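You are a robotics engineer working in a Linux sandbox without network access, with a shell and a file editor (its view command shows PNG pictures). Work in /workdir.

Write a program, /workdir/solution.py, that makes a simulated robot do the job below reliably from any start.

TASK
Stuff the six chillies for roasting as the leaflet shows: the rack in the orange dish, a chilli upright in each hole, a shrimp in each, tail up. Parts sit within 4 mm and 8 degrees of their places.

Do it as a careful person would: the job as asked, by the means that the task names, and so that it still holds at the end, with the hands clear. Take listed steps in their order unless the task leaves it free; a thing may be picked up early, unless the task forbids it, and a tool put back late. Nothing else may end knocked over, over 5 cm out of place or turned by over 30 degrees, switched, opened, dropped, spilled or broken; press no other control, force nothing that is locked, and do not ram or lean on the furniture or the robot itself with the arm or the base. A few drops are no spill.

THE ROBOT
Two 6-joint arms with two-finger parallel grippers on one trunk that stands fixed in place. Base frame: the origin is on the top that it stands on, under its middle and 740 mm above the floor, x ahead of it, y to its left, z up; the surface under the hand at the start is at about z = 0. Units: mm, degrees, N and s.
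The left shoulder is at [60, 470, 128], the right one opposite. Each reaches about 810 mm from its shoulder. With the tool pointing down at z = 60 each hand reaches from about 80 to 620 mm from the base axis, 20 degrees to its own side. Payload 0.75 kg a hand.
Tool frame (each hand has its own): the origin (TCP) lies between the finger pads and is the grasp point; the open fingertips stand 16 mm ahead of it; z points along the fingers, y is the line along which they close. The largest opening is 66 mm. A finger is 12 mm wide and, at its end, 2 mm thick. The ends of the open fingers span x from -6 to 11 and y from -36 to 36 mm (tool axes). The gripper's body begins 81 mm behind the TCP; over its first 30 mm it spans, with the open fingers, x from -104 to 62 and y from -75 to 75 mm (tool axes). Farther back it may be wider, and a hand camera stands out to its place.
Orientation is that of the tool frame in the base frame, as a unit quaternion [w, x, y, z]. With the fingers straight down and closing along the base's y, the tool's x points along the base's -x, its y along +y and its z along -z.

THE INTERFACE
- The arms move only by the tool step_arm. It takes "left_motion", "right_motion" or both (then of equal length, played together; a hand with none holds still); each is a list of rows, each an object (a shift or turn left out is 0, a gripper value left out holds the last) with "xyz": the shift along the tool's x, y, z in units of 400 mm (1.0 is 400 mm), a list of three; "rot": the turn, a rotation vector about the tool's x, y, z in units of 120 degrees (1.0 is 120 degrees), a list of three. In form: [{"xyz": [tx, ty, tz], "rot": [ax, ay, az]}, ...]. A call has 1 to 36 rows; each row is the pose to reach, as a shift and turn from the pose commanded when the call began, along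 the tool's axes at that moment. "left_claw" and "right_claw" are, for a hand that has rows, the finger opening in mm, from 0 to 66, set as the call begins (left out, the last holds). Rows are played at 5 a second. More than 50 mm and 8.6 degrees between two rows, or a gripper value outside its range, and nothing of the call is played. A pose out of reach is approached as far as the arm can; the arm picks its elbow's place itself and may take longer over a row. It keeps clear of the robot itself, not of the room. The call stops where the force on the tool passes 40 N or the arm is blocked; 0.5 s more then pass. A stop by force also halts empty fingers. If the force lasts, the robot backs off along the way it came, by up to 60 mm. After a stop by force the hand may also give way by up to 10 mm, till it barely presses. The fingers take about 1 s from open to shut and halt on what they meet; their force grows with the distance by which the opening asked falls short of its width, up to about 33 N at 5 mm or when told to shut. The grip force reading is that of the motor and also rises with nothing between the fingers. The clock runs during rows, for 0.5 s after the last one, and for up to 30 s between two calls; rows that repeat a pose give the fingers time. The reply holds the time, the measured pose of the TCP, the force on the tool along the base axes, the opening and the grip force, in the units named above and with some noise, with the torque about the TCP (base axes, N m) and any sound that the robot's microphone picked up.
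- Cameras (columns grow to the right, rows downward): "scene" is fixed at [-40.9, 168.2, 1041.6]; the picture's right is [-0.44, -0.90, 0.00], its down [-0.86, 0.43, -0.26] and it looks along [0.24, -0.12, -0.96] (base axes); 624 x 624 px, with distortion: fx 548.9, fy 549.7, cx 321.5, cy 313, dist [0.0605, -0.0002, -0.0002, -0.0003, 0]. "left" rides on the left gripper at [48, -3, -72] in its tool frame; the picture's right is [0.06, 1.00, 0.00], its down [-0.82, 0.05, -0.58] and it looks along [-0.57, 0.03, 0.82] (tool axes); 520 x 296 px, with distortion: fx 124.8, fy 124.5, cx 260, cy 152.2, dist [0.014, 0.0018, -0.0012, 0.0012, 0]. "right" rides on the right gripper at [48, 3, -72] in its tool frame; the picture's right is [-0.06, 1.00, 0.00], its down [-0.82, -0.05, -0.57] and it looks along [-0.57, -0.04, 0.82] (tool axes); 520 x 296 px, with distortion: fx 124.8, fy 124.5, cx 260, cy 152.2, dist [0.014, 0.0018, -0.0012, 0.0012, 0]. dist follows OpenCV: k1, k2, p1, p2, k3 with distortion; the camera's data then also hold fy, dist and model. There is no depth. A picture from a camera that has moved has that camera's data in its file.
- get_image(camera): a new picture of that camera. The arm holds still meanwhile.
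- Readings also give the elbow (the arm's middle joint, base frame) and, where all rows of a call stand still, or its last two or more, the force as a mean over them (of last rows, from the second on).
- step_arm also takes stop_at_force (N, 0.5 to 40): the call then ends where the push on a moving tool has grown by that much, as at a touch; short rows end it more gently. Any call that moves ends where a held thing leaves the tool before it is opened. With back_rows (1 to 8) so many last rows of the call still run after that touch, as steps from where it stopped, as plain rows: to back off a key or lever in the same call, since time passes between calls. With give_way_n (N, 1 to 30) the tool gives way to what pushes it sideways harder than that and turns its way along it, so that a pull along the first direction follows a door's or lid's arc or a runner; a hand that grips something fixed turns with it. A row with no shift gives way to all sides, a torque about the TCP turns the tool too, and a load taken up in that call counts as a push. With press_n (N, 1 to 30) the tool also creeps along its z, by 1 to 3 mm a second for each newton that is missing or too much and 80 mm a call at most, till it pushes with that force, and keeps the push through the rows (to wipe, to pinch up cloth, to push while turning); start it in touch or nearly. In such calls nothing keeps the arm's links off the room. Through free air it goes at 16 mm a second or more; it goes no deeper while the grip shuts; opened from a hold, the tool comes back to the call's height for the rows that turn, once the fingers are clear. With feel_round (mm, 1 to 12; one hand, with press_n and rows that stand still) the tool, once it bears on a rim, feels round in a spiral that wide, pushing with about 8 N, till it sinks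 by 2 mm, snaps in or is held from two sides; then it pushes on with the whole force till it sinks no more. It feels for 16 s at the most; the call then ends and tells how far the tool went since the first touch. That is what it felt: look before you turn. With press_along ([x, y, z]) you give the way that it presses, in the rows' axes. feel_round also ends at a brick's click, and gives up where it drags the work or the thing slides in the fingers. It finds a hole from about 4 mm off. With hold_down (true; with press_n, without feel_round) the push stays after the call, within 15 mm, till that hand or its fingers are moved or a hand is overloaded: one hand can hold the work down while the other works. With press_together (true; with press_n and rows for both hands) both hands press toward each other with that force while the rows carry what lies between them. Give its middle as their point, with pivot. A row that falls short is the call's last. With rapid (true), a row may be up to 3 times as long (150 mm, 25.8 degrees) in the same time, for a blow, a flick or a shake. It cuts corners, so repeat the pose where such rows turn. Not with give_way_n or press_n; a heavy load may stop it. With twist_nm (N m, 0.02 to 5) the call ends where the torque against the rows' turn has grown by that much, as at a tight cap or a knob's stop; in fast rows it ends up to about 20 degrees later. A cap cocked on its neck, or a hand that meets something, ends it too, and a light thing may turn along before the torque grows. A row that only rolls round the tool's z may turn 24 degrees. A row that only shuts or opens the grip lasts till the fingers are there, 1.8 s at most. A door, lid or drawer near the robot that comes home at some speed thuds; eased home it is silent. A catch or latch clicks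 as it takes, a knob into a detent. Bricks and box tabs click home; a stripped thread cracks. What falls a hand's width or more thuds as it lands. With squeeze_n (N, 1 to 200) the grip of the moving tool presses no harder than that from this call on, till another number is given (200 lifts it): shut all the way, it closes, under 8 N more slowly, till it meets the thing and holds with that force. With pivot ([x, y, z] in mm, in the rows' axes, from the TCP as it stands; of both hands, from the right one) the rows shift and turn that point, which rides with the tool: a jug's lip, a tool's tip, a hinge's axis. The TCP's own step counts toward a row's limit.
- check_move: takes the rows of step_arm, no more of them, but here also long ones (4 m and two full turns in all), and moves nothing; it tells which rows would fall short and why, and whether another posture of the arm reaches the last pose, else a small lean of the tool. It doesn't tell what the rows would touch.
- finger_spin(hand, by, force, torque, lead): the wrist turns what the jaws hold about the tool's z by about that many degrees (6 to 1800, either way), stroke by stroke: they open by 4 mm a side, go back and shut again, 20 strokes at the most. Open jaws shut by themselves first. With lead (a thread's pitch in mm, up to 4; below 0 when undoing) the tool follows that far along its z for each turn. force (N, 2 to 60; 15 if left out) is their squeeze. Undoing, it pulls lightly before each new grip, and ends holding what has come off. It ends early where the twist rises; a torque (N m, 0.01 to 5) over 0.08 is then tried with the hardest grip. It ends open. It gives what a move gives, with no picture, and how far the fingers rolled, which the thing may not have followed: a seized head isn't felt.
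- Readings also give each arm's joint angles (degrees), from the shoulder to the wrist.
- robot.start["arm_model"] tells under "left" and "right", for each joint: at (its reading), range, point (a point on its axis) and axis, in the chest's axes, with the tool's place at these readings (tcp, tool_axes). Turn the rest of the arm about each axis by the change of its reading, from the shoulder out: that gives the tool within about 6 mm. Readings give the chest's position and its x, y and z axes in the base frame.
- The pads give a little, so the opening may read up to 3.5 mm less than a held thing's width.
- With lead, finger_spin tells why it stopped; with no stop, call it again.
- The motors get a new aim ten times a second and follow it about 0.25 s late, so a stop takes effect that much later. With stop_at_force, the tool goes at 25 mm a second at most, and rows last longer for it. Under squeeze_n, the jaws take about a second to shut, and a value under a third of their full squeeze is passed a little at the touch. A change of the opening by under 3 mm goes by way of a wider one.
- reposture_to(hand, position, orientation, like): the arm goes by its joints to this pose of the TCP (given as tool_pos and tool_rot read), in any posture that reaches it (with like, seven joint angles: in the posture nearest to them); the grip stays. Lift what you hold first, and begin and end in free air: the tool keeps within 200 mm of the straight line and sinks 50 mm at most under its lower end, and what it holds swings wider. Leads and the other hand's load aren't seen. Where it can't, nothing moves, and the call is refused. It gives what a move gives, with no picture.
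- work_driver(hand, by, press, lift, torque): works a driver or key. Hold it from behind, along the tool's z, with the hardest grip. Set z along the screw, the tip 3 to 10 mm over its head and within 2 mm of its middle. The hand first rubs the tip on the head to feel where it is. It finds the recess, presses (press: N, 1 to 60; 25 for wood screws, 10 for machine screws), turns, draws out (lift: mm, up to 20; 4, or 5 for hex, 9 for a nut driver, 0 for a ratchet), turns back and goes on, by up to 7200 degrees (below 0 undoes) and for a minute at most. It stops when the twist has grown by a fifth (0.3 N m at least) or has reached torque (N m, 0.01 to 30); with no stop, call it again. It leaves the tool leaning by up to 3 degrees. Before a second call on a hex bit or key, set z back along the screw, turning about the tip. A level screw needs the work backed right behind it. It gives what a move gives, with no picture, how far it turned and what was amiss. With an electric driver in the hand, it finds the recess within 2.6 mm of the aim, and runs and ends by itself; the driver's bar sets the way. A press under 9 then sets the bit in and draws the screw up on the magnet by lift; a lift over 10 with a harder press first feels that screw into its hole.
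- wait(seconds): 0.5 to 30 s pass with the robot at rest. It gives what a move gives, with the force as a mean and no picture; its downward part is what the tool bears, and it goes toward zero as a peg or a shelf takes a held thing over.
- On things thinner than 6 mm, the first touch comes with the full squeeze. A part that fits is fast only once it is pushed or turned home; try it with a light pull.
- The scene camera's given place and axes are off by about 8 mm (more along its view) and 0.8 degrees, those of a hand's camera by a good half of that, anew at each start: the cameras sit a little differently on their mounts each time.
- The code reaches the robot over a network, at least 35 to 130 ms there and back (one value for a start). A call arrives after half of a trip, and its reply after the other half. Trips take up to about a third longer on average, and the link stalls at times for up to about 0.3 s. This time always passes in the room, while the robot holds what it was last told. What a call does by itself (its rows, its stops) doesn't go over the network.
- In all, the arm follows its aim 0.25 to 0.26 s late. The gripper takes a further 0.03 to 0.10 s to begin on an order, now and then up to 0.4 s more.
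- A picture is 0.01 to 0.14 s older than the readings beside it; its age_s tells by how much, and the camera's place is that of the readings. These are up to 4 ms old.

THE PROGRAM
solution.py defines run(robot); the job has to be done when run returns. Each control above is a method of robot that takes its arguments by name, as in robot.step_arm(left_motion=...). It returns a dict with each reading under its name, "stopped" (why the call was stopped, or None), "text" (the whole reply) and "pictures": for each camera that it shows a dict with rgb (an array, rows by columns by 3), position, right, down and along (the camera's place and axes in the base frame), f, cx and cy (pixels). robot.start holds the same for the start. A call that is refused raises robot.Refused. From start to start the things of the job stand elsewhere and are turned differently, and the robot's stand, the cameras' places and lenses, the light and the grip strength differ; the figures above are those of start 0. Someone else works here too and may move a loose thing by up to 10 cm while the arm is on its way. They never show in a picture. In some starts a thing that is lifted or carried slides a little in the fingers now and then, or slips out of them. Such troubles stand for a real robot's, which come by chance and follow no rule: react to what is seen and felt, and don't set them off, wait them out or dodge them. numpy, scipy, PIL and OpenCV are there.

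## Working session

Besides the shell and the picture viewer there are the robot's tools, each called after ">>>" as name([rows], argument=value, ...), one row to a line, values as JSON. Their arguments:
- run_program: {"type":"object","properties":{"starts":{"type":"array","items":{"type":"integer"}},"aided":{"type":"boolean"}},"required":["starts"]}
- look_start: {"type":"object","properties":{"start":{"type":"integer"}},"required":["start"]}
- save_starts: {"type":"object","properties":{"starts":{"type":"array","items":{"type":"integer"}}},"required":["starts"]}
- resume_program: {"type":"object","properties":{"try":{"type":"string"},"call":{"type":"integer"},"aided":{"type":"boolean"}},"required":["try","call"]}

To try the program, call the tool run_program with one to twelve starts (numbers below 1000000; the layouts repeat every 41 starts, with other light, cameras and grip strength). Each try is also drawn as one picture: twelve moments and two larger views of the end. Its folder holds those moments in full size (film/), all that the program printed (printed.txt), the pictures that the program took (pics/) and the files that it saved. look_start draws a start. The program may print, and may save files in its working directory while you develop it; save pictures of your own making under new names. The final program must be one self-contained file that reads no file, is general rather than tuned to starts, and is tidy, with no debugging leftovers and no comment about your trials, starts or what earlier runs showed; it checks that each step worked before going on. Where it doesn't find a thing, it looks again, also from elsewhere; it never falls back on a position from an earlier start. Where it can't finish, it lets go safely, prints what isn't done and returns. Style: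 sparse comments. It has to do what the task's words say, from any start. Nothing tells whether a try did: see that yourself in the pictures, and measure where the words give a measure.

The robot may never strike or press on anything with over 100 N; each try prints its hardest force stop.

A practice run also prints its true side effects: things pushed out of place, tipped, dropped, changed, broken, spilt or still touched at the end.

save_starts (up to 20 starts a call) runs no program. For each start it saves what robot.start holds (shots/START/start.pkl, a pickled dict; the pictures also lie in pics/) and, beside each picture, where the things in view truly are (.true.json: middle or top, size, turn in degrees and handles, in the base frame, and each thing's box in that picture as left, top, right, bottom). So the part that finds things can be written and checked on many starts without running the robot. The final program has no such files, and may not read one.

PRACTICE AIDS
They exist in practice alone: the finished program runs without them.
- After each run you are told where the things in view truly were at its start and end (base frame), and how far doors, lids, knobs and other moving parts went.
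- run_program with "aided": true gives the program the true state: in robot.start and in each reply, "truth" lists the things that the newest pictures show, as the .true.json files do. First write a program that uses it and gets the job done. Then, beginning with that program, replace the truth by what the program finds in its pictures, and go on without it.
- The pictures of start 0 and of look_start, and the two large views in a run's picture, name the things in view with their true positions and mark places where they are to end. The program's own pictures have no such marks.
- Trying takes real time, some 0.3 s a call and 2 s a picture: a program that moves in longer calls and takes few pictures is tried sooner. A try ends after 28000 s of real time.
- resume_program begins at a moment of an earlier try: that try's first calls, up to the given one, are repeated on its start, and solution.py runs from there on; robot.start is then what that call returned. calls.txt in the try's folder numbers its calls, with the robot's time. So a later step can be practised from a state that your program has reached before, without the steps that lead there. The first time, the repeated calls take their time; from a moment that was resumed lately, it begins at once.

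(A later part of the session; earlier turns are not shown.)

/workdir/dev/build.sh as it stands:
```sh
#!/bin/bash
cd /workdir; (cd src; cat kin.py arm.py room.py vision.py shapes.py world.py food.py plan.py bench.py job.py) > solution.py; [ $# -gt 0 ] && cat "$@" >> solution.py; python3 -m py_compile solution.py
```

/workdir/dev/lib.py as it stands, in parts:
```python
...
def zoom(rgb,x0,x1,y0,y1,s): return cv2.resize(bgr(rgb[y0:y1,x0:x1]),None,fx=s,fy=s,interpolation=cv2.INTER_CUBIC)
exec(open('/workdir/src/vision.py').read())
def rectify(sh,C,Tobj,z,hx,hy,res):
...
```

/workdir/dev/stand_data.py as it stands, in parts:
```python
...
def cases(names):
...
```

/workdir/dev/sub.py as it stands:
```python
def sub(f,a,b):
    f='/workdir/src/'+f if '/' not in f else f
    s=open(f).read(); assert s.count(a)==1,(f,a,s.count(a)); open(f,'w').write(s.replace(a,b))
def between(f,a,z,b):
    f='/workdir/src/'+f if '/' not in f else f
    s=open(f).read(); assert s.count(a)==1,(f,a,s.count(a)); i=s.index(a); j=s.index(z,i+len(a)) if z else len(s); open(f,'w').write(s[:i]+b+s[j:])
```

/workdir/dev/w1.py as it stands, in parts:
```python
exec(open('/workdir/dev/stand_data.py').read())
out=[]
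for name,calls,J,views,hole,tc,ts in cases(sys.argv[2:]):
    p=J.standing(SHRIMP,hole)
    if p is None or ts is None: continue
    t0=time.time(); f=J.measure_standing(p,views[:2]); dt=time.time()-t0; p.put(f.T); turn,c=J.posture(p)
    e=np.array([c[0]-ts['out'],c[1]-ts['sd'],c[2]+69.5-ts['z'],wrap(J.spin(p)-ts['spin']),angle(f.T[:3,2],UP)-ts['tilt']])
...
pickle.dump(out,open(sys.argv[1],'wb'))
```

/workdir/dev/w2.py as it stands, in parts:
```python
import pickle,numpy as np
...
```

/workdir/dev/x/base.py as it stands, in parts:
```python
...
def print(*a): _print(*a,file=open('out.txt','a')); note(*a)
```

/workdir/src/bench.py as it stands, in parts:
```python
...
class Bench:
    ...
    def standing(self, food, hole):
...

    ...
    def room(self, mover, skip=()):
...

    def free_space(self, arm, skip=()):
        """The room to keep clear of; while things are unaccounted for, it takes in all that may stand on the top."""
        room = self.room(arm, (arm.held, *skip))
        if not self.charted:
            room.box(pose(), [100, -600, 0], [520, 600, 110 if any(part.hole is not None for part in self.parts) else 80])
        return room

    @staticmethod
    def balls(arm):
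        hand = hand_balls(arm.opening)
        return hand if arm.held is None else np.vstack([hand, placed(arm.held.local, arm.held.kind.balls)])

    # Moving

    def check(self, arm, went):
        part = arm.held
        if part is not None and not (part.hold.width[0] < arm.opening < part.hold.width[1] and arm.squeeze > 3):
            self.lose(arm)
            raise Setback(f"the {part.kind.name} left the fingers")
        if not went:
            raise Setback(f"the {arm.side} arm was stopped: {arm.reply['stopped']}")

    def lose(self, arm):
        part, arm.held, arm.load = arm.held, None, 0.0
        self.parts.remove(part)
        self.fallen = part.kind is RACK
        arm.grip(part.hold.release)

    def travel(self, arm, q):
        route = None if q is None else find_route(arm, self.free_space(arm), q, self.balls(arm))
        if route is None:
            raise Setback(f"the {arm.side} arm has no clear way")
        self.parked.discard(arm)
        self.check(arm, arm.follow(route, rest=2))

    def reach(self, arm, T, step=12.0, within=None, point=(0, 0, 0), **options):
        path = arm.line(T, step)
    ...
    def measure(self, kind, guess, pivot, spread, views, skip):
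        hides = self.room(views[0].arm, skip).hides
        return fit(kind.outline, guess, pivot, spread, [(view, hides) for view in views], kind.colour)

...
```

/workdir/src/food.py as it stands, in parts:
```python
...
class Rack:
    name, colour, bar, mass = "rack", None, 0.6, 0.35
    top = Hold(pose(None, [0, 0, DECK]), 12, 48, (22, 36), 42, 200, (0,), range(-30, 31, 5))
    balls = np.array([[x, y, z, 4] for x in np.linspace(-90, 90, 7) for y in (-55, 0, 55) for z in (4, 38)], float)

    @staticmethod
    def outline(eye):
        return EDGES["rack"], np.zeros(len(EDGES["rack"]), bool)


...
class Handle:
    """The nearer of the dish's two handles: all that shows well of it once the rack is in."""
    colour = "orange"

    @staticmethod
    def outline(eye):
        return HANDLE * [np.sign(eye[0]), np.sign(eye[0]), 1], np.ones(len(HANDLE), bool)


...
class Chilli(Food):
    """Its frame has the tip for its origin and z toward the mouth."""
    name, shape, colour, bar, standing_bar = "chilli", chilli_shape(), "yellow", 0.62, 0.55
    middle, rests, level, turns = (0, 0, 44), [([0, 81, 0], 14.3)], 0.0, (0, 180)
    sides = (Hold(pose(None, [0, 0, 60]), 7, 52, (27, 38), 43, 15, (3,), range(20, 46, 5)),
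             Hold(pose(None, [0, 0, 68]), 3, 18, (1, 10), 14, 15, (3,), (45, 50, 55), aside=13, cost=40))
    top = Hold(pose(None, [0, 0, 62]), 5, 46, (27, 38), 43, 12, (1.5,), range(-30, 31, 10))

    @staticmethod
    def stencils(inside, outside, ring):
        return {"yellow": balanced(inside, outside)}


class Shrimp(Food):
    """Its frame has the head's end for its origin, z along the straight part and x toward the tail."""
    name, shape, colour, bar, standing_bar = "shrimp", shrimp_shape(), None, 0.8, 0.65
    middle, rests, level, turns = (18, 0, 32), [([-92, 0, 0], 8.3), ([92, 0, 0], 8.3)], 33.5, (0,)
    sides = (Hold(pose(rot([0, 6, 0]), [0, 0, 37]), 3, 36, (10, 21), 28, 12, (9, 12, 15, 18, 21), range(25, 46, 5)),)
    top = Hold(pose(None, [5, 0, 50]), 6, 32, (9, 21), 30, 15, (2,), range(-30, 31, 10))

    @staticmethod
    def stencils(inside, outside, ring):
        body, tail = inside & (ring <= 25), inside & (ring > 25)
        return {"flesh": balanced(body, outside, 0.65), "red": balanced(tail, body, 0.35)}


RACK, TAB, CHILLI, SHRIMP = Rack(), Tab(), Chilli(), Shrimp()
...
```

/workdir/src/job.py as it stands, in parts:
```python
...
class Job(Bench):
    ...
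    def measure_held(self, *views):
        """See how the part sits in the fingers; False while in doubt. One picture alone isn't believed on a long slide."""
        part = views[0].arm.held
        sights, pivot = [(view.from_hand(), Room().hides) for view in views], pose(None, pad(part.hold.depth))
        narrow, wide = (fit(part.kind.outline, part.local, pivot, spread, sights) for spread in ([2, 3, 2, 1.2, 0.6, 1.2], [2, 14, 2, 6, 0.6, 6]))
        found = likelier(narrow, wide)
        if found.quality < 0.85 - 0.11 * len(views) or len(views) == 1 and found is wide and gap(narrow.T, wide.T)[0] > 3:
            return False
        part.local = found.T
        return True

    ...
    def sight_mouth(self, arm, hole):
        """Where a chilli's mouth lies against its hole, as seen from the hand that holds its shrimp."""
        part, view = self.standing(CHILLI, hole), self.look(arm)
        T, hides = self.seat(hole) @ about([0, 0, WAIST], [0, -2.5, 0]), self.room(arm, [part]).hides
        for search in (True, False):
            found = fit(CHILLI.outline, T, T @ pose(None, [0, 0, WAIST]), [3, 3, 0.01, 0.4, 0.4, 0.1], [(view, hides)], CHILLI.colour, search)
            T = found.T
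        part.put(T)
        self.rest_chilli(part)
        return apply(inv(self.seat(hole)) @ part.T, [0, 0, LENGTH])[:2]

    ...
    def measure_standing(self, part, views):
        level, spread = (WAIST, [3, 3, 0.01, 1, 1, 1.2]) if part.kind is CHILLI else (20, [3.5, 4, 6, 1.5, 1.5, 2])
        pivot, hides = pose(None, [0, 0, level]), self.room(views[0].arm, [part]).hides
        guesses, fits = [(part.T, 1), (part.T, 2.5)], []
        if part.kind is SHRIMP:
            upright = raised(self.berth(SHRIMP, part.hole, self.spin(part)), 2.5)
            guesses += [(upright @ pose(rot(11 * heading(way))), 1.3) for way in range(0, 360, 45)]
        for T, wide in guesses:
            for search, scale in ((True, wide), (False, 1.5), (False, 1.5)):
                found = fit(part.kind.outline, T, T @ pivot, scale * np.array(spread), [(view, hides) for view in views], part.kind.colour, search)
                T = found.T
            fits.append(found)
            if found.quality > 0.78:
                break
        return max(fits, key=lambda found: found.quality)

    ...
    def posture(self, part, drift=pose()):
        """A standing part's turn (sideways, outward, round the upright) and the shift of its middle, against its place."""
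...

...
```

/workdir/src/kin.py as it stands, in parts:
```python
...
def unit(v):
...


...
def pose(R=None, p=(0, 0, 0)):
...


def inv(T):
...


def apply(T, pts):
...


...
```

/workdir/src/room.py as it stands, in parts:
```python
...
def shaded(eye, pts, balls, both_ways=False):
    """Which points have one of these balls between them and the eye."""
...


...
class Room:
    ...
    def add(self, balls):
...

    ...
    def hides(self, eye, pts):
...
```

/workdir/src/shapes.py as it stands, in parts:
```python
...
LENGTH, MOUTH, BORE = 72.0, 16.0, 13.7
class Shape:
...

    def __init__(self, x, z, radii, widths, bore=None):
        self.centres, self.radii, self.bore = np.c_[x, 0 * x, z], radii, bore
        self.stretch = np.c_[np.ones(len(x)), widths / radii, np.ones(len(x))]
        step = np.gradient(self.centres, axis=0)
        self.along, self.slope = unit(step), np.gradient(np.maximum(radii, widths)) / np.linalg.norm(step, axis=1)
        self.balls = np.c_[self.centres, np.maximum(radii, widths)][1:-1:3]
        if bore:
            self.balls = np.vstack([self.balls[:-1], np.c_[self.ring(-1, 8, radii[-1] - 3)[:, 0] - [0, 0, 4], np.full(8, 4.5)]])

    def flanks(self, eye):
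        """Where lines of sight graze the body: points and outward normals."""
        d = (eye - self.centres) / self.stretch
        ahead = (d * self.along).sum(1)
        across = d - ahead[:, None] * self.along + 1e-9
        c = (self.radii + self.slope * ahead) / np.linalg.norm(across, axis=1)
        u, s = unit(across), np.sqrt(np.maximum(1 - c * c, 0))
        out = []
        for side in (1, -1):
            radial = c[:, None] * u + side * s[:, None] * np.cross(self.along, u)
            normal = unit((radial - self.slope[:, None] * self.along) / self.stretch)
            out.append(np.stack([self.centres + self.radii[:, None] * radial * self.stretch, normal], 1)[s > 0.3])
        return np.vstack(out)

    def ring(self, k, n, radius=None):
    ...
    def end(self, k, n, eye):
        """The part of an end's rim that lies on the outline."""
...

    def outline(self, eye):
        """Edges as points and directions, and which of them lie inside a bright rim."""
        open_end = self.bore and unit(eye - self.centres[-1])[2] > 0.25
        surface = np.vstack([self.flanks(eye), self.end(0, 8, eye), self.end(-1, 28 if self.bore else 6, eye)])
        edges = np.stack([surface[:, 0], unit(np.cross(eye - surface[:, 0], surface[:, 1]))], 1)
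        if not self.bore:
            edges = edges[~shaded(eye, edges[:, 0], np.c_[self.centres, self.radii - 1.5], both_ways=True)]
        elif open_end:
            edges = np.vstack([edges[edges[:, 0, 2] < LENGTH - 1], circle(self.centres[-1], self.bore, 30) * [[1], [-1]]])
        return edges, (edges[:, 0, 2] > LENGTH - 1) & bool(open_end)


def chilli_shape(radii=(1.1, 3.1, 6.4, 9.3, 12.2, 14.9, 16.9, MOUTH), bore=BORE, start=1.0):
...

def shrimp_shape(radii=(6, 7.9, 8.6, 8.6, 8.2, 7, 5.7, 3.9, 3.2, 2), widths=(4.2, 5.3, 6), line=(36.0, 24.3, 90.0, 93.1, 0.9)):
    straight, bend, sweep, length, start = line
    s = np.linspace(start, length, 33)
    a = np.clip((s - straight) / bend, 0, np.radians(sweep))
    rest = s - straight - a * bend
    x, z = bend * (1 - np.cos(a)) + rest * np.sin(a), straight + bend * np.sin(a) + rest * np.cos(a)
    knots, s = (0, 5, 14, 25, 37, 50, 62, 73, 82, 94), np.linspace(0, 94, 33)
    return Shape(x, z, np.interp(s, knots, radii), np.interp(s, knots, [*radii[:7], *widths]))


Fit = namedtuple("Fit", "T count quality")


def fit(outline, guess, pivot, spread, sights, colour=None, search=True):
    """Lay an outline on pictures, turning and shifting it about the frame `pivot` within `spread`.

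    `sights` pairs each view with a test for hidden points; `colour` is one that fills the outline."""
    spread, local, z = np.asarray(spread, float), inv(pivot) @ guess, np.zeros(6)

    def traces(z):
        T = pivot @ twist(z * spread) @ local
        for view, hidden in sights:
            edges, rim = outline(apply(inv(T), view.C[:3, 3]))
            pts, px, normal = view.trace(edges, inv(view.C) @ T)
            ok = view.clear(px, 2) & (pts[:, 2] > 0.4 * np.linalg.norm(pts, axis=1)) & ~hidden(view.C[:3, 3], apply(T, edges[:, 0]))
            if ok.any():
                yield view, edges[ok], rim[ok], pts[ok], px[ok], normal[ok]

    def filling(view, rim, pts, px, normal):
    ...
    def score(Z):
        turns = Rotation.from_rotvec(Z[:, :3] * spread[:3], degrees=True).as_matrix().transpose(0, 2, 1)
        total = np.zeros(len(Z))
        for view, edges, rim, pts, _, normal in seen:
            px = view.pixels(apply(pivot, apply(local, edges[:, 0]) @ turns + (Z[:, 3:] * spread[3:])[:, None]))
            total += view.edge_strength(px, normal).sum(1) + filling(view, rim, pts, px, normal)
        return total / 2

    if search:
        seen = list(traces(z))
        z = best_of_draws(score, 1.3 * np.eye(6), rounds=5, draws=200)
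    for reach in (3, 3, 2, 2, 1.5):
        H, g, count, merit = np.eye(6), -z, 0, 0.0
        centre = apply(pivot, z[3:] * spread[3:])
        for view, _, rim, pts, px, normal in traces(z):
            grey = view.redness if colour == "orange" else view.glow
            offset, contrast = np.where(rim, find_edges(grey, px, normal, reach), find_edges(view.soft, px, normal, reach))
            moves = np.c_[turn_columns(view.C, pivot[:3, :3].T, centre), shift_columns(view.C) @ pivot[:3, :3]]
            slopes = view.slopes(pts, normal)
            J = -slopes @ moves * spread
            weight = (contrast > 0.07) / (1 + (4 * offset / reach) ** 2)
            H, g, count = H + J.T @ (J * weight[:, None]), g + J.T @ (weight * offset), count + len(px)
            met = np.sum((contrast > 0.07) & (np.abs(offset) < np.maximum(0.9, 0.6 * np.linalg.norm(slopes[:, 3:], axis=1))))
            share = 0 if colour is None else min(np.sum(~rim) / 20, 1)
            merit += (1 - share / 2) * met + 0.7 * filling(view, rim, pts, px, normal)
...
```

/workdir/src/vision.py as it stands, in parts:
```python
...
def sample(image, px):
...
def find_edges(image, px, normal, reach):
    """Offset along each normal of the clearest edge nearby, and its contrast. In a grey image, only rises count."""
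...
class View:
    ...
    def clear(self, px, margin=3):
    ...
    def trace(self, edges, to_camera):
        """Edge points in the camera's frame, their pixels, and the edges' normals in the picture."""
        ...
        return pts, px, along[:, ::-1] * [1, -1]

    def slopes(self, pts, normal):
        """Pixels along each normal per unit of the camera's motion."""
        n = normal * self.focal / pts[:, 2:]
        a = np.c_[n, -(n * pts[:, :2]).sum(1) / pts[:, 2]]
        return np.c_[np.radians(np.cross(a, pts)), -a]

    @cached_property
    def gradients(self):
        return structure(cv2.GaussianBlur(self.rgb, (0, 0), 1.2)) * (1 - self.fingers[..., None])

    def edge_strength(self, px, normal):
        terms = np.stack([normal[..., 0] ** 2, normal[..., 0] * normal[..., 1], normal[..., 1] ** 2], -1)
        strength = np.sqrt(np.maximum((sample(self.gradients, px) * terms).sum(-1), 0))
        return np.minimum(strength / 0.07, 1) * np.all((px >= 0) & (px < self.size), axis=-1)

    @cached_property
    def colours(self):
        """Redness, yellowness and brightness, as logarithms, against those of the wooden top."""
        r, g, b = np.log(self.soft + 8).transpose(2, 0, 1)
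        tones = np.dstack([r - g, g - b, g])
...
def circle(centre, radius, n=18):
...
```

View /tmp/o.png

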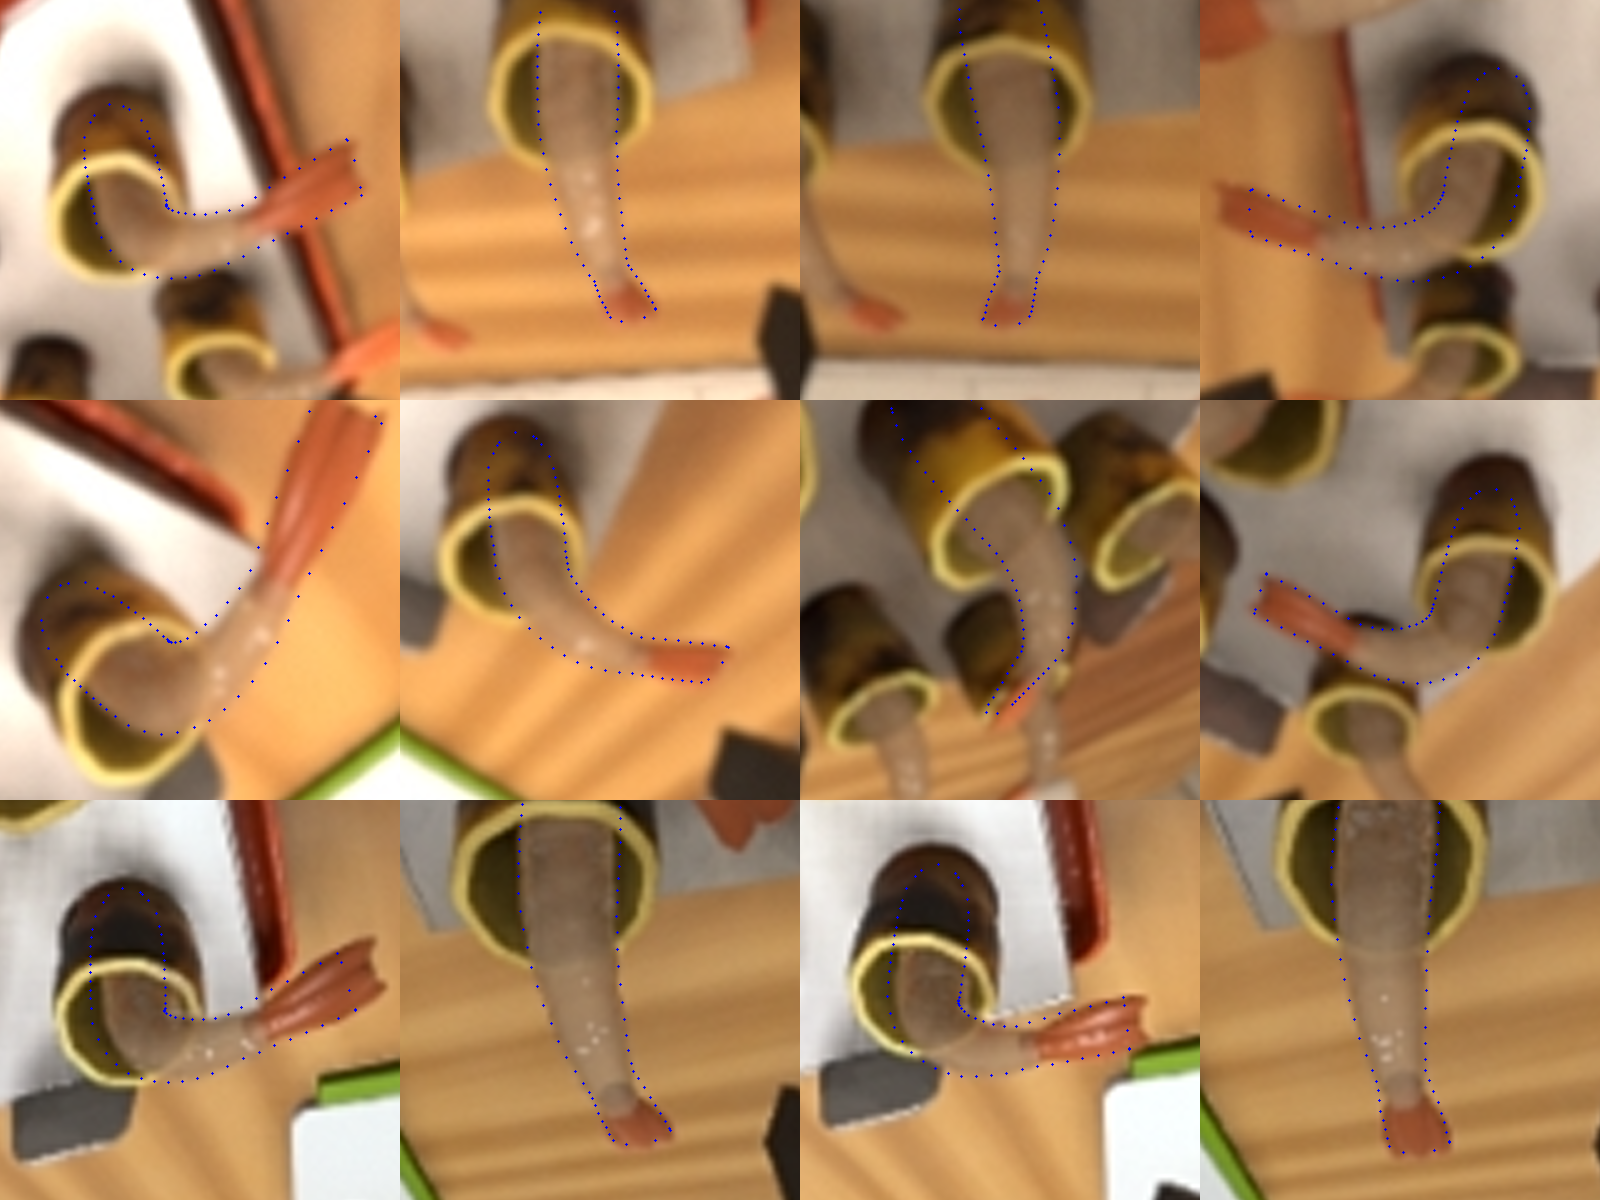

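```bash
cd /workdir; grep -n "fit(" src/*.py | cut -c1-200; cat > /tmp/ed.py <<'E'
exec(open('/workdir/dev/sub.py').read())
between('shapes.py','''    def outline(self, eye):''','''def shrimp_shape''','''    @staticmethod
    def edges(surface, eye):
        return np.stack([surface[:, 0], unit(np.cross(eye - surface[:, 0], surface[:, 1]))], 1)


class Pod(Shape):
    def __init__(self):
        z = np.linspace(1, LENGTH, 22)
        radii = np.interp(z, (0, 3.5, 10, 20, 30, 45, 60, LENGTH), (1.1, 3.1, 6.4, 9.3, 12.2, 14.9, 16.9, MOUTH))
        super().__init__(0 * z, z, radii, radii)
        self.balls = np.vstack([self.balls[:-1], np.c_[self.ring(-1, 8, MOUTH - 3)[:, 0] - [0, 0, 4], np.full(8, 4.5)]])

    def outline(self, eye):
        """Edges as points and directions, and which of them border the mouth's bright rim."""
        edges = self.edges(np.vstack([self.flanks(eye)[0], self.end(0, 8, eye), self.end(-1, 28, eye)]), eye)
        is_open = unit(eye - self.centres[-1])[2] > 0.25
        if is_open:
            edges = np.vstack([edges[edges[:, 0, 2] < LENGTH - 1], circle(self.centres[-1], BORE, 30) * [[1], [-1]]])
        return edges, (edges[:, 0, 2] > LENGTH - 1) & is_open


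''')
between('shapes.py','''def shrimp_shape''','''Fit = namedtuple''','''class Curl(Shape):
    root, tip = 26, 0.0

    def __init__(self, straight=36.0, bend=24.3):
        s = np.linspace(0.9, 93.1, 33)
        a = np.clip((s - straight) / bend, 0, np.pi / 2)
        rest = s - straight - a * bend
        x, z = bend * (1 - np.cos(a)) + rest * np.sin(a), straight + bend * np.sin(a) + rest * np.cos(a)
        knots, s, body = (0, 5, 14, 25, 37, 50, 62, 73, 82, 94), np.linspace(0, 94, 33), (6, 7.9, 8.6, 8.6, 8.2, 7, 5.7)
        super().__init__(x, z, np.interp(s, knots, [*body, 3.9, 3.2, 2]), np.interp(s, knots, [*body, 4.2, 5.3, 6]))

    def outline(self, eye):
        """Edges as points and directions, and which of them border the red tail."""
        (flanks, rings), head = self.flanks(eye), self.end(0, 8, eye)
        sight, ahead = unit(eye - self.centres[self.root]), self.along[-1]
        edges, red = self.edges(np.vstack([flanks, head]), eye), np.r_[rings > self.root, np.zeros(len(head), bool)]
        if abs(sight @ ahead) < 0.85:
            across = unit(np.cross(sight, ahead))
            band = self.ring(self.root, 16)
            band = band[band[:, 1] @ unit(sight - (sight @ ahead) * ahead) > 0.5]
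            band[:, 1] = np.cross(ahead, band[:, 1])
            fan = np.array([[self.centres[-1] + self.tip * ahead + [0, y, 0], [0, np.sign(across[1]), 0] if abs(across[1]) > 0.4 else across] for y in np.linspace(-4, 4, 6)])
            edges, red = np.vstack([edges, band, fan]), np.r_[red, np.ones(len(band) + len(fan), bool)]
        seen = ~shaded(eye, edges[:, 0], np.c_[self.centres, self.radii - 1.5][:self.root - 2], both_ways=True)
        return edges[seen], red[seen]


''')
sub('shapes.py','def __init__(self, x, z, radii, widths, bore=None):','def __init__(self, x, z, radii, widths):')
sub('shapes.py','self.centres, self.radii, self.bore = np.c_[x, 0 * x, z], radii, bore','self.centres, self.radii = np.c_[x, 0 * x, z], radii')
sub('shapes.py','''        if bore:
            self.balls = np.vstack([self.balls[:-1], np.c_[self.ring(-1, 8, radii[-1] - 3)[:, 0] - [0, 0, 4], np.full(8, 4.5)]])
''','')
sub('shapes.py','points and outward normals."""','points with outward normals, and their rings."""')
sub('shapes.py','        return np.vstack(out)\n','        return np.vstack(out), np.tile(np.flatnonzero(s > 0.3), 2)\n')
sub('food.py','chilli_shape()','Pod()'); sub('food.py','shrimp_shape()','Curl()')
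sub('shapes.py','def fit(outline, guess, pivot, spread, sights, colour=None, search=True):','def fit(kind, guess, pivot, spread, sights, search=True, filled=True):')
sub('shapes.py','''    """Lay an outline on pictures, turning and shifting it about the frame `pivot` within `spread`.

    `sights` pairs each view with a test for hidden points; `colour` is one that fills the outline."""
''','''    """Lay a thing's outline on pictures, turning and shifting it about the frame `pivot` within `spread`.

    `sights` pairs each view with a test for hidden points; `filled` also counts the colour inside the outline."""
    colour = kind.colour if filled else None
''')
sub('shapes.py','edges, rim = outline(','edges, rim = kind.outline(')
sub('shapes.py','''            grey = view.redness if colour == "orange" else view.glow
            offset, contrast = np.where(rim, find_edges(grey, px, normal, reach)''','''            offset, contrast = np.where(rim, find_edges(getattr(view, kind.tone), px, normal, reach)''')
sub('shapes.py','''            total += view.edge_strength(px, normal).sum(1) + filling(view, rim, pts, px, normal)
''','''            strength = view.edge_strength(px, normal)
            if kind.tone == "redness" and rim.any():
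                rise = sample(view.redness, px[:, rim] + 1.5 * normal[rim]) - sample(view.redness, px[:, rim] - 1.5 * normal[rim])
                strength[:, rim] = np.clip(rise / 0.15, 0, 1.5)
            total += strength.sum(1) + filling(view, rim, pts, px, normal)
''')
sub('food.py','name, colour, bar, mass = "rack", None, 0.6, 0.35','name, colour, tone, mass = "rack", None, "glow", 0.35')
sub('food.py','    colour = "orange"\n','    colour, tone = "orange", "redness"\n')
sub('food.py','name, shape, colour, bar, standing_bar = "chilli", Pod(), "yellow",','name, shape, colour, tone, bar, standing_bar = "chilli", Pod(), "yellow", "glow",')
sub('food.py','name, shape, colour, bar, standing_bar = "shrimp", Curl(), None,','name, shape, colour, tone, bar, standing_bar = "shrimp", Curl(), None, "redness",')
sub('bench.py','fit(kind.outline, guess, pivot, spread, [(view, hides) for view in views], kind.colour)','fit(kind, guess, pivot, spread, [(view, hides) for view in views])')
sub('job.py','fit(part.kind.outline, part.local, pivot, spread, sights) for','fit(part.kind, part.local, pivot, spread, sights, filled=False) for')
sub('job.py','fit(CHILLI.outline, T,','fit(CHILLI, T,'); sub('job.py','[(view, hides)], CHILLI.colour, search)','[(view, hides)], search)')
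sub('job.py','fit(part.kind.outline, T, T @ pivot, scale * np.array(spread), [(view, hides) for view in views], part.kind.colour, search)','fit(part.kind, T, T @ pivot, scale * np.array(spread), [(view, hides) for view in views], search)')
E
python3 /tmp/ed.py; grep -n "RACK.bar\|kind.bar" src/*.py; export OMP_NUM_THREADS=1; cat > dev/w.sh <<'E'
cd /workdir; export OMP_NUM_THREADS=1; python3 dev/w1.py /tmp/a.pkl 027_4 027_8 027_10 & python3 dev/w1.py /tmp/b.pkl 027_6 027_11 027_13; wait; python3 dev/w2.py
E
bash dev/w.sh
```

```text
src/bench.py:262:        return fit(kind.outline, guess, pivot, spread, [(view, hides) for view in views], kind.colour)
src/job.py:68:        narrow, wide = (fit(part.kind.outline, part.local, pivot, spread, sights) for spread in ([2, 3, 2, 1.2, 0.6, 1.2], [2, 14, 2, 6, 0.6, 6]))
src/job.py:192:    def rack_misfit(self):
src/job.py:237:            misfit = self.rack_misfit() if self.seated else np.inf
src/job.py:450:            found = fit(CHILLI.outline, T, T @ pose(None, [0, 0, WAIST]), [3, 3, 0.01, 0.4, 0.4, 0.1], [(view, hides)], CHILLI.colour, search)
src/job.py:501:                found = fit(part.kind.outline, T, T @ pivot, scale * np.array(spread), [(view, hides) for view in views], part.kind.colour, search)
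src/shapes.py:78:def fit(outline, guess, pivot, spread, sights, colour=None, search=True):
587 bad 32 mean [0.37, 0.11, 0.55, -0.09, -0.01] sd [0.61, 0.69, 0.62, 1.1, 1.45] q pct [0.51, 0.54, 0.58, 0.68, 0.73] dt 0.51
red [0.  0.  0.  0.  0.  0.  0.  0.  0.  0.1 0.6 0.8 0.9 0.9 0.9 0.9 0.5 0.1 0.1 0.1]
027_8 736 3 [ 0.8  2.2  0.4  1.8 -3.6] q0.61 n 104 head [1.8 0.6 0.5] tilt 11 z 67.0
027_10 356 3 [-1.8 -2.6 -1.7 -1.   3.6] q0.47 n 104 head [-4.5 -7.3 -0.8] tilt 15 z 72.0
027_10 631 5 [ 0.7 -0.8  2.3  0.9  1.2] q0.63 n 94 head [1.7 0.3 2.9] tilt 4 z 71.0
027_10 748 3 [-1.4  0.4  1.2 -1.3  4.5] q0.74 n 102 head [-4.   2.8  3.1] tilt 13 z 69.0
027_10 888 1 [ 1.7 -1.   0.3 -0.6  4.5] q0.75 n 105 head [ 4.3 -0.2  0. ] tilt 6 z 72.0
027_10 1085 4 [ 3.  -0.3  1.4  3.   0.1] q0.55 n 118 head [ 8.2 -3.8  0.7] tilt 5 z 69.0
027_10 1108 4 [ 2.2 -1.3  1.7  0.7  4.6] q0.65 n 114 head [ 7.1 -5.8  1.2] tilt 1 z 70.0
027_10 1333 2 [ 0.8  0.3  0.2 -0.5 -5.6] q0.74 n 111 head [-2.3 -1.9  2.7] tilt 6 z 72.0
027_10 1492 5 [1.1 0.  2.7 0.8 0.8] q0.61 n 96 head [ 1.8 -0.6  3.6] tilt 4 z 71.0
027_10 1513 5 [ 1.   0.1  2.3  1.2 -1.4] q0.62 n 100 head [ 0.2 -2.9  2.8] tilt 5 z 71.0
027_10 1535 5 [ 0.6  0.1  2.3  1.2 -1.1] q0.62 n 98 head [-0.2 -0.7  3.5] tilt 6 z 72.0
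027_10 2150 2 [ 0.6 -0.4  0.1 -1.4  4.6] q0.75 n 106 head [ 5.1 -0.3  0.1] tilt 5 z 72.0
027_6 504 5 [ 2.4  0.9  1.5 -1.1  1. ] q0.66 n 92 head [ 7.9 -1.1  0.2] tilt 9 z 69.0
027_11 429 5 [-1.3  3.   0.8  1.1 -1.1] q0.69 n 116 head [-3.6  1.2  2.2] tilt 18 z 73.0
027_11 457 5 [-4.8  0.1 -2.3 -0.9  0.1] q0.60 n 107 head [-4.2 -2.9 -1.1] tilt 6 z 69.0
027_11 1961 5 [-3.2  1.1  0.   0.1 -0.1] q0.64 n 53 head [-0.3 -0.4 -0.7] tilt 8 z 69.0
027_11 2001 1 [ 2.5  0.1  0.3  0.3 -1.7] q0.69 n 91 head [ 3.2 -2.7  0.5] tilt 12 z 66.0
027_11 2009 2 [ 2.2 -0.2 -1.3 -0.  -1.5] q0.58 n 84 head [ 5.2 -0.1 -1.4] tilt 11 z 66.0
027_11 2035 5 [-0.4  1.1  2.4  0.4 -1.7] q0.56 n 99 head [0.4 0.5 2.8] tilt 8 z 69.0
027_13 429 4 [ 0.8  0.6  2.5 -0.3 -1.6] q0.56 n 97 head [5.7 2.6 2. ] tilt 7 z 68.0
027_13 527 4 [ 1.5  1.5  2.6 -0.5 -3.6] q0.58 n 100 head [5.4 2.  2.1] tilt 11 z 67.0
027_13 541 5 [-0.2 -0.3  2.6  0.5 -0.6] q0.64 n 90 head [-2.5 -0.7  4. ] tilt 12 z 70.0
027_13 793 4 [ 1.7  1.2  2.5 -0.4  0.4] q0.64 n 106 head [6.7 4.8 1.9] tilt 7 z 68.0
027_13 817 4 [ 1.5  1.2  2.5 -1.5 -0.4] q0.61 n 108 head [6.6 4.4 1.8] tilt 7 z 68.0
027_13 968 3 [1.2 2.6 1.8 1.  0.2] q0.61 n 96 head [4.9 3.4 1.9] tilt 8 z 68.0
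027_13 1198 3 [ 0.4  1.5  2.5  0.2 -0.1] q0.67 n 94 head [-0.7  3.4  4. ] tilt 6 z 72.0
027_13 1219 3 [ 0.4 -0.6  2.8  0.1 -0.4] q0.62 n 97 head [ 0.  -3.4  4.3] tilt 3 z 71.0
027_13 1367 3 [ 1.2  2.2  1.8  1.2 -4.6] q0.60 n 93 head [4.6 1.2 1.7] tilt 9 z 68.0
027_13 1371 4 [0.7 2.3 1.8 1.7 0.7] q0.71 n 95 head [5.4 5.8 2.2] tilt 5 z 69.0
027_13 1794 5 [-1.7  0.7  9.6  4.4  4.7] q0.61 n 66 head [ 0.5  3.  10. ] tilt 6 z 72.0
027_13 1879 5 [1.  0.9 3.6 0.8 6.1] q0.59 n 105 head [5.5 1.1 3.1] tilt 6 z 72.0
027_13 1905 4 [ 0.5 -0.4  1.6 -1.8 -6.7] q0.68 n 107 head [4.4 3.  0.4] tilt 11 z 67.0
```

```bash
cd /workdir; cat > dev/y6.py <<'E'
exec(open('/workdir/dev/stand_data.py').read())
import itertools
acc={}
for name in ('027_4','027_13','027_10'):
  for name,calls,J,views,hole,tc,ts in itertools.islice(cases([name]),10,50):
    p=J.standing(SHRIMP,hole)
    if p is None or ts is None: continue
    c=J.posture(p)[1]
    if np.abs([c[0]-ts['out'],c[1]-ts['sd'],c[2]+69.5-ts['z']]).max()>0.9: continue
    for v in views[:2]:
        e,red=SHRIMP.outline(apply(inv(p.T),v.C[:3,3])); pts,px,n=v.trace(e,inv(v.C)@p.T)
        ok=v.clear(px,2)&~J.room(v.arm,[p]).hides(v.C[:3,3],apply(p.T,e[:,0]))
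        mm=np.linalg.norm(v.slopes(pts,n)[:,3:],axis=1)
        o,c=find_edges(v.redness,px,n,3); o2,c2=find_edges(v.soft,px,n,3); o3,c3=find_edges(v.redness,px,-n,3)
        x=e[:,0,0]; root=SHRIMP.shape.centres[26,0]; tip=SHRIMP.shape.centres[-1,0]
        cls=np.where(~red,'body',np.where(np.abs(x-root)<0.3,'band',np.where((x>tip-0.3)&(np.abs(e[:,1,0])<0.3),'fan',np.char.add('flank',np.round((x-root)/2.88).astype(int).astype(str)))))
        for k in np.flatnonzero(ok): acc.setdefault(cls[k],[]).append((o[k]/mm[k],c[k],o2[k]/mm[k],c2[k],c3[k]))
for k in sorted(acc):
    a=np.array(acc[k]); print(k,len(a),'red off',np.percentile(a[:,0],[25,50,75]).round(2),'con',np.percentile(a[:,1],[10,50]).round(2),'rev',np.median(a[:,4]).round(2),'| rgb off',np.percentile(a[:,2],[25,50,75]).round(2),'con',np.percentile(a[:,3],[10,50]).round(2))
E
export OMP_NUM_THREADS=1; python3 dev/y6.py
```

```text
band 59 red off [-2.02 -1.55 -1.1 ] con [0.   0.05] rev 0.0 | rgb off [-1.39 -1.02  0.35] con [0.07 0.16]
body 391 red off [-1.   -0.29  0.65] con [0.   0.05] rev 0.0 | rgb off [-0.21  0.17  0.8 ] con [0.12 0.33]
fan 66 red off [-1.47 -1.12 -0.74] con [0.07 0.09] rev 0.0 | rgb off [-1.27 -1.05 -0.23] con [0.1  0.28]
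flank1 26 red off [-0.19  0.57  1.16] con [0.07 0.1 ] rev 0.0 | rgb off [-0.06  0.45  0.69] con [0.23 0.33]
flank2 26 red off [-0.3   0.07  0.84] con [0.08 0.1 ] rev 0.0 | rgb off [-0.44  0.13  0.38] con [0.19 0.33]
flank3 26 red off [-0.62 -0.36  0.38] con [0.09 0.1 ] rev 0.0 | rgb off [-0.91 -0.44 -0.12] con [0.17 0.33]
flank4 26 red off [-0.89 -0.32  0.12] con [0.09 0.1 ] rev 0.0 | rgb off [-0.91 -0.67 -0.46] con [0.17 0.3 ]
flank5 26 red off [-0.92 -0.25  0.09] con [0.08 0.09] rev 0.0 | rgb off [-0.76 -0.26 -0.06] con [0.1  0.28]
flank6 26 red off [-0.89 -0.06  0.22] con [0.05 0.07] rev 0.0 | rgb off [-0.34  0.02  0.49] con [0.09 0.22]
```

```bash
cd /workdir; cat > /tmp/ed.py <<'E'
exec(open('/workdir/dev/sub.py').read())
sub('vision.py','''    @cached_property
    def likeness(self):''','''    @cached_property
    def flush(self):
        return 0.6 * np.clip(self.colours[..., 0], -0.12, 0.45)

    @cached_property
    def likeness(self):''')
sub('food.py','Curl(), None, "redness"','Curl(), None, "flush"')
sub('shapes.py','''            if kind.tone == "redness" and rim.any():
                rise = sample(view.redness, px[:, rim] + 1.5 * normal[rim]) - sample(view.redness, px[:, rim] - 1.5 * normal[rim])
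                strength[:, rim] = np.clip(rise / 0.15, 0, 1.5)
''','''            if kind.tone == "flush" and rim.any():
                inner, outer = (sample(view.flush, px[:, rim] + way * normal[rim]) for way in (1.5, -1.5))
                strength[:, rim] = np.clip((inner - outer) / 0.15, 0, 1.5)
''')
sub('shapes.py','root, tip = 26, 0.0','root, tip = 26, 1.1')
sub('shapes.py','band[:, 1] = np.cross(ahead, band[:, 1])','band = np.stack([band[:, 0] - 1.2 * ahead, np.cross(ahead, band[:, 1])], 1)')
E
python3 /tmp/ed.py; sed -i 's/v.redness/v.flush/g; s/np.abs(x-root)<0.3/np.abs(x-root+1.2)<0.3/; s/x>tip-0.3/x>tip+0.5/; s/,10,50)/,0,70)/; s/>0.9: continue/>1.0: continue/' dev/y6.py; export OMP_NUM_THREADS=1; python3 dev/y6.py; bash dev/w.sh
```

```text
band 59 red off [-0.72 -0.3   0.31] con [0.03 0.09] rev 0.0 | rgb off [-0.92 -0.42  0.05] con [0.07 0.15]
body 391 red off [-2.54 -1.09  0.86] con [0.   0.02] rev 0.02 | rgb off [-0.21  0.17  0.8 ] con [0.12 0.33]
fan 66 red off [-0.46 -0.17  0.33] con [0.06 0.1 ] rev 0.0 | rgb off [-0.47 -0.17  0.45] con [0.11 0.29]
flank1 26 red off [-0.35  0.76  1.03] con [0.04 0.13] rev 0.0 | rgb off [-0.06  0.45  0.69] con [0.23 0.33]
flank2 26 red off [-0.01  0.44  0.68] con [0.07 0.12] rev 0.0 | rgb off [-0.44  0.13  0.38] con [0.19 0.33]
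flank3 26 red off [-0.52  0.11  0.26] con [0.09 0.12] rev 0.0 | rgb off [-0.91 -0.44 -0.12] con [0.17 0.33]
flank4 26 red off [-0.72 -0.26  0.1 ] con [0.09 0.11] rev 0.0 | rgb off [-0.91 -0.67 -0.46] con [0.17 0.3 ]
flank5 26 red off [-0.62 -0.08  0.06] con [0.07 0.1 ] rev 0.0 | rgb off [-0.76 -0.26 -0.06] con [0.1  0.28]
flank6 26 red off [-0.23  0.09  0.31] con [0.04 0.09] rev 0.0 | rgb off [-0.34  0.02  0.49] con [0.09 0.22]
587 bad 13 mean [0.07, 0.11, -0.08, -0.0, 0.19] sd [0.63, 0.69, 0.6, 1.06, 1.13] q pct [0.51, 0.59, 0.62, 0.7, 0.78] dt 0.38
red [0.  0.  0.  0.  0.  0.  0.  0.  0.  0.1 0.5 0.7 0.8 0.9 0.9 0.9 0.8 0.1 0.  0. ]
027_8 736 3 [-0.   2.3  0.3  1.8  0.3] q0.70 n 110 head [-0.9  0.8  2. ] tilt 11 z 67.0
027_8 1691 5 [-2.8 -0.9 -0.8  3.7  3.4] q0.65 n 115 head [-2.1 -5.2  1.1] tilt 11 z 66.0
027_8 2183 5 [-0.6  0.6 -2.2 -0.3 -0.2] q0.63 n 112 head [ 2.2 -2.  -1.1] tilt 8 z 68.0
027_11 429 5 [-0.4  2.4  0.1  1.1  0.8] q0.78 n 113 head [-2.2 -0.3  1.6] tilt 18 z 73.0
027_11 1961 5 [-3.4  1.8  0.3  0.7  0.6] q0.74 n 53 head [-4.   0.3  1.7] tilt 8 z 69.0
027_11 2009 2 [ 2.5  0.1 -1.5  1.3 -0.2] q0.67 n 85 head [ 4.8 -0.1 -1. ] tilt 11 z 66.0
027_11 2019 3 [-1.4  2.8 -2.   2.1 -0.3] q0.74 n 47 head [ 1.6  3.5 -1.3] tilt 4 z 69.0
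027_13 376 3 [ 1.6  1.5  2.3  0.8 -0.1] q0.71 n 98 head [4.  4.  2.5] tilt 7 z 68.0
027_13 429 4 [0.8 1.  2.3 0.7 0.9] q0.72 n 100 head [3.8 2.7 3.1] tilt 7 z 68.0
027_13 968 3 [ 1.4  2.7  1.4  1.1 -0.7] q0.67 n 94 head [6.7 3.7 0.4] tilt 8 z 68.0
027_13 1367 3 [ 1.3  2.3  2.   1.6 -4.9] q0.66 n 92 head [4.9 1.5 1.9] tilt 9 z 68.0
027_13 1703 3 [-0.   2.1  2.6  1.5  1. ] q0.69 n 91 head [2.8 6.1 2.8] tilt 5 z 71.0
027_13 2144 3 [0.9 1.5 2.6 0.1 1.6] q0.65 n 91 head [2.9 4.8 2.6] tilt 4 z 71.0
```

```bash
cd /workdir; cat > /tmp/ed.py <<'E'
exec(open('/workdir/dev/sub.py').read())
sub('vision.py','0.6 * np.clip(self.colours[..., 0], -0.12, 0.45)','1.3 * np.clip(self.colours[..., 0], -0.1, 0.32)')
sub('shapes.py','(inner - outer) / 0.15','(inner - outer) / 0.25')
E
python3 /tmp/ed.py; bash dev/w.sh | cut -c1-150;  cat > /tmp/ed.py <<'E'
exec(open('/workdir/dev/sub.py').read())
sub('job.py','''        pivot, hides = pose(None, [0, 0, level]), self.room(views[0].arm, [part]).hides
''','''        chilli, pivot = self.standing(CHILLI, part.hole), pose(None, [0, 0, level])
        room = self.room(views[0].arm, [part, chilli])

        def hides(eye, pts):
            return room.hides(eye, pts) | (part is not chilli and walled_in(*(apply(inv(chilli.T), p) for p in (eye, pts))))

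''')
sub('shapes.py','''class Curl(Shape):''','''def walled_in(eye, pts):
    """Which points in a chilli's frame don't show through its mouth."""
    depth = LENGTH - pts[:, 2:]
    passing = pts + (eye - pts) * depth / (eye[2] - pts[:, 2:])
    return (depth[:, 0] > 0) & (np.hypot(passing[:, 0], passing[:, 1]) > BORE - 2.5)


class Curl(Shape):''')
E
python3 /tmp/ed.py; sed -i 's/    t0=time.time(); f=J.measure_standing/    c=J.standing(CHILLI,hole); c.put(J.measure_standing(c,views[:2]).T); J.rest_chilli(c)\n&/' dev/w1.py; bash dev/w.sh | cut -c1-150
```

```text
587 bad 7 mean [0.06, 0.07, -0.15, -0.1, 0.18] sd [0.62, 0.69, 0.58, 1.1, 1.25] q pct [0.63, 0.65, 0.69, 0.77, 0.82] dt 0.27
red [0.  0.  0.  0.  0.  0.  0.  0.  0.  0.1 0.5 0.7 0.8 0.9 0.9 0.9 0.9 0.1 0.1 0. ]
027_8 2183 5 [-0.7  0.5 -2.3 -0.2  0. ] q0.71 n 112 head [ 2.1 -2.5 -1.1] tilt 8 z 68.0
027_10 1085 4 [ 2.2 -0.4 -0.3  0.4 -2.1] q0.63 n 115 head [ 5.7 -1.6 -0.2] tilt 5 z 69.0
027_6 252 0 [ 0.7 -2.2  0.1 -5.   4.3] q0.85 n 102 head [ 5.6 -4.1  0.6] tilt 12 z 69.0
027_11 429 5 [-0.3  2.4  0.1  1.1  1. ] q0.80 n 112 head [-2.1 -0.5  1.6] tilt 18 z 73.0
027_11 1961 5 [-3.4  1.9  0.5  1.  -0. ] q0.75 n 52 head [-3.9  0.7  1.8] tilt 8 z 69.0
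027_13 968 3 [ 1.5  2.9  1.3  1.  -0.3] q0.71 n 94 head [6.9 4.1 0.2] tilt 8 z 68.0
027_13 1367 3 [ 1.3  2.   1.7  1.7 -8.9] q0.69 n 90 head [7.1 1.1 0.2] tilt 9 z 68.0
587 bad 9 mean [0.06, 0.04, -0.17, -0.12, 0.13] sd [0.58, 0.63, 0.57, 1.0, 1.08] q pct [0.63, 0.67, 0.72, 0.78, 0.84] dt 0.21
red [0.  0.  0.  0.  0.  0.  0.  0.  0.  0.1 0.5 0.7 0.8 0.9 0.9 0.9 0.9 0.1 0.1 0. ]
027_10 356 3 [-1.2 -2.2  0.6 -1.1  5.4] q0.67 n 108 head [-4.2 -8.3  1.1] tilt 15 z 72.0
027_10 1407 3 [-0.8 -4.1  1.1 -5.3  7.4] q0.69 n 98 head [ 0.5 -6.5  3.5] tilt 5 z 69.0
027_11 429 5 [-0.5  2.6  0.   1.5  0.3] q0.81 n 109 head [-2.6  0.   1.4] tilt 18 z 73.0
027_11 1961 5 [-3.2  1.9  0.6  1.6 -0.2] q0.80 n 59 head [-3.7  0.7  1.9] tilt 8 z 69.0
027_11 2019 3 [-1.   2.5 -1.8  2.2 -1. ] q0.85 n 54 head [ 2.4  3.  -1.3] tilt 4 z 69.0
027_13 968 3 [ 1.2  2.7  1.4  1.  -0.6] q0.71 n 96 head [6.3 3.7 0.5] tilt 8 z 68.0
027_13 1367 3 [ 1.2  2.4  1.8  2.  -5.3] q0.71 n 94 head [5.  1.6 1.5] tilt 9 z 68.0
027_13 1703 3 [0.1 1.6 2.4 0.6 0.5] q0.70 n 97 head [3.  5.2 2.5] tilt 5 z 71.0
027_13 2144 3 [ 0.7  0.9  2.7 -0.9  1.1] q0.65 n 97 head [2.7 3.6 2.7] tilt 4 z 71.0
```

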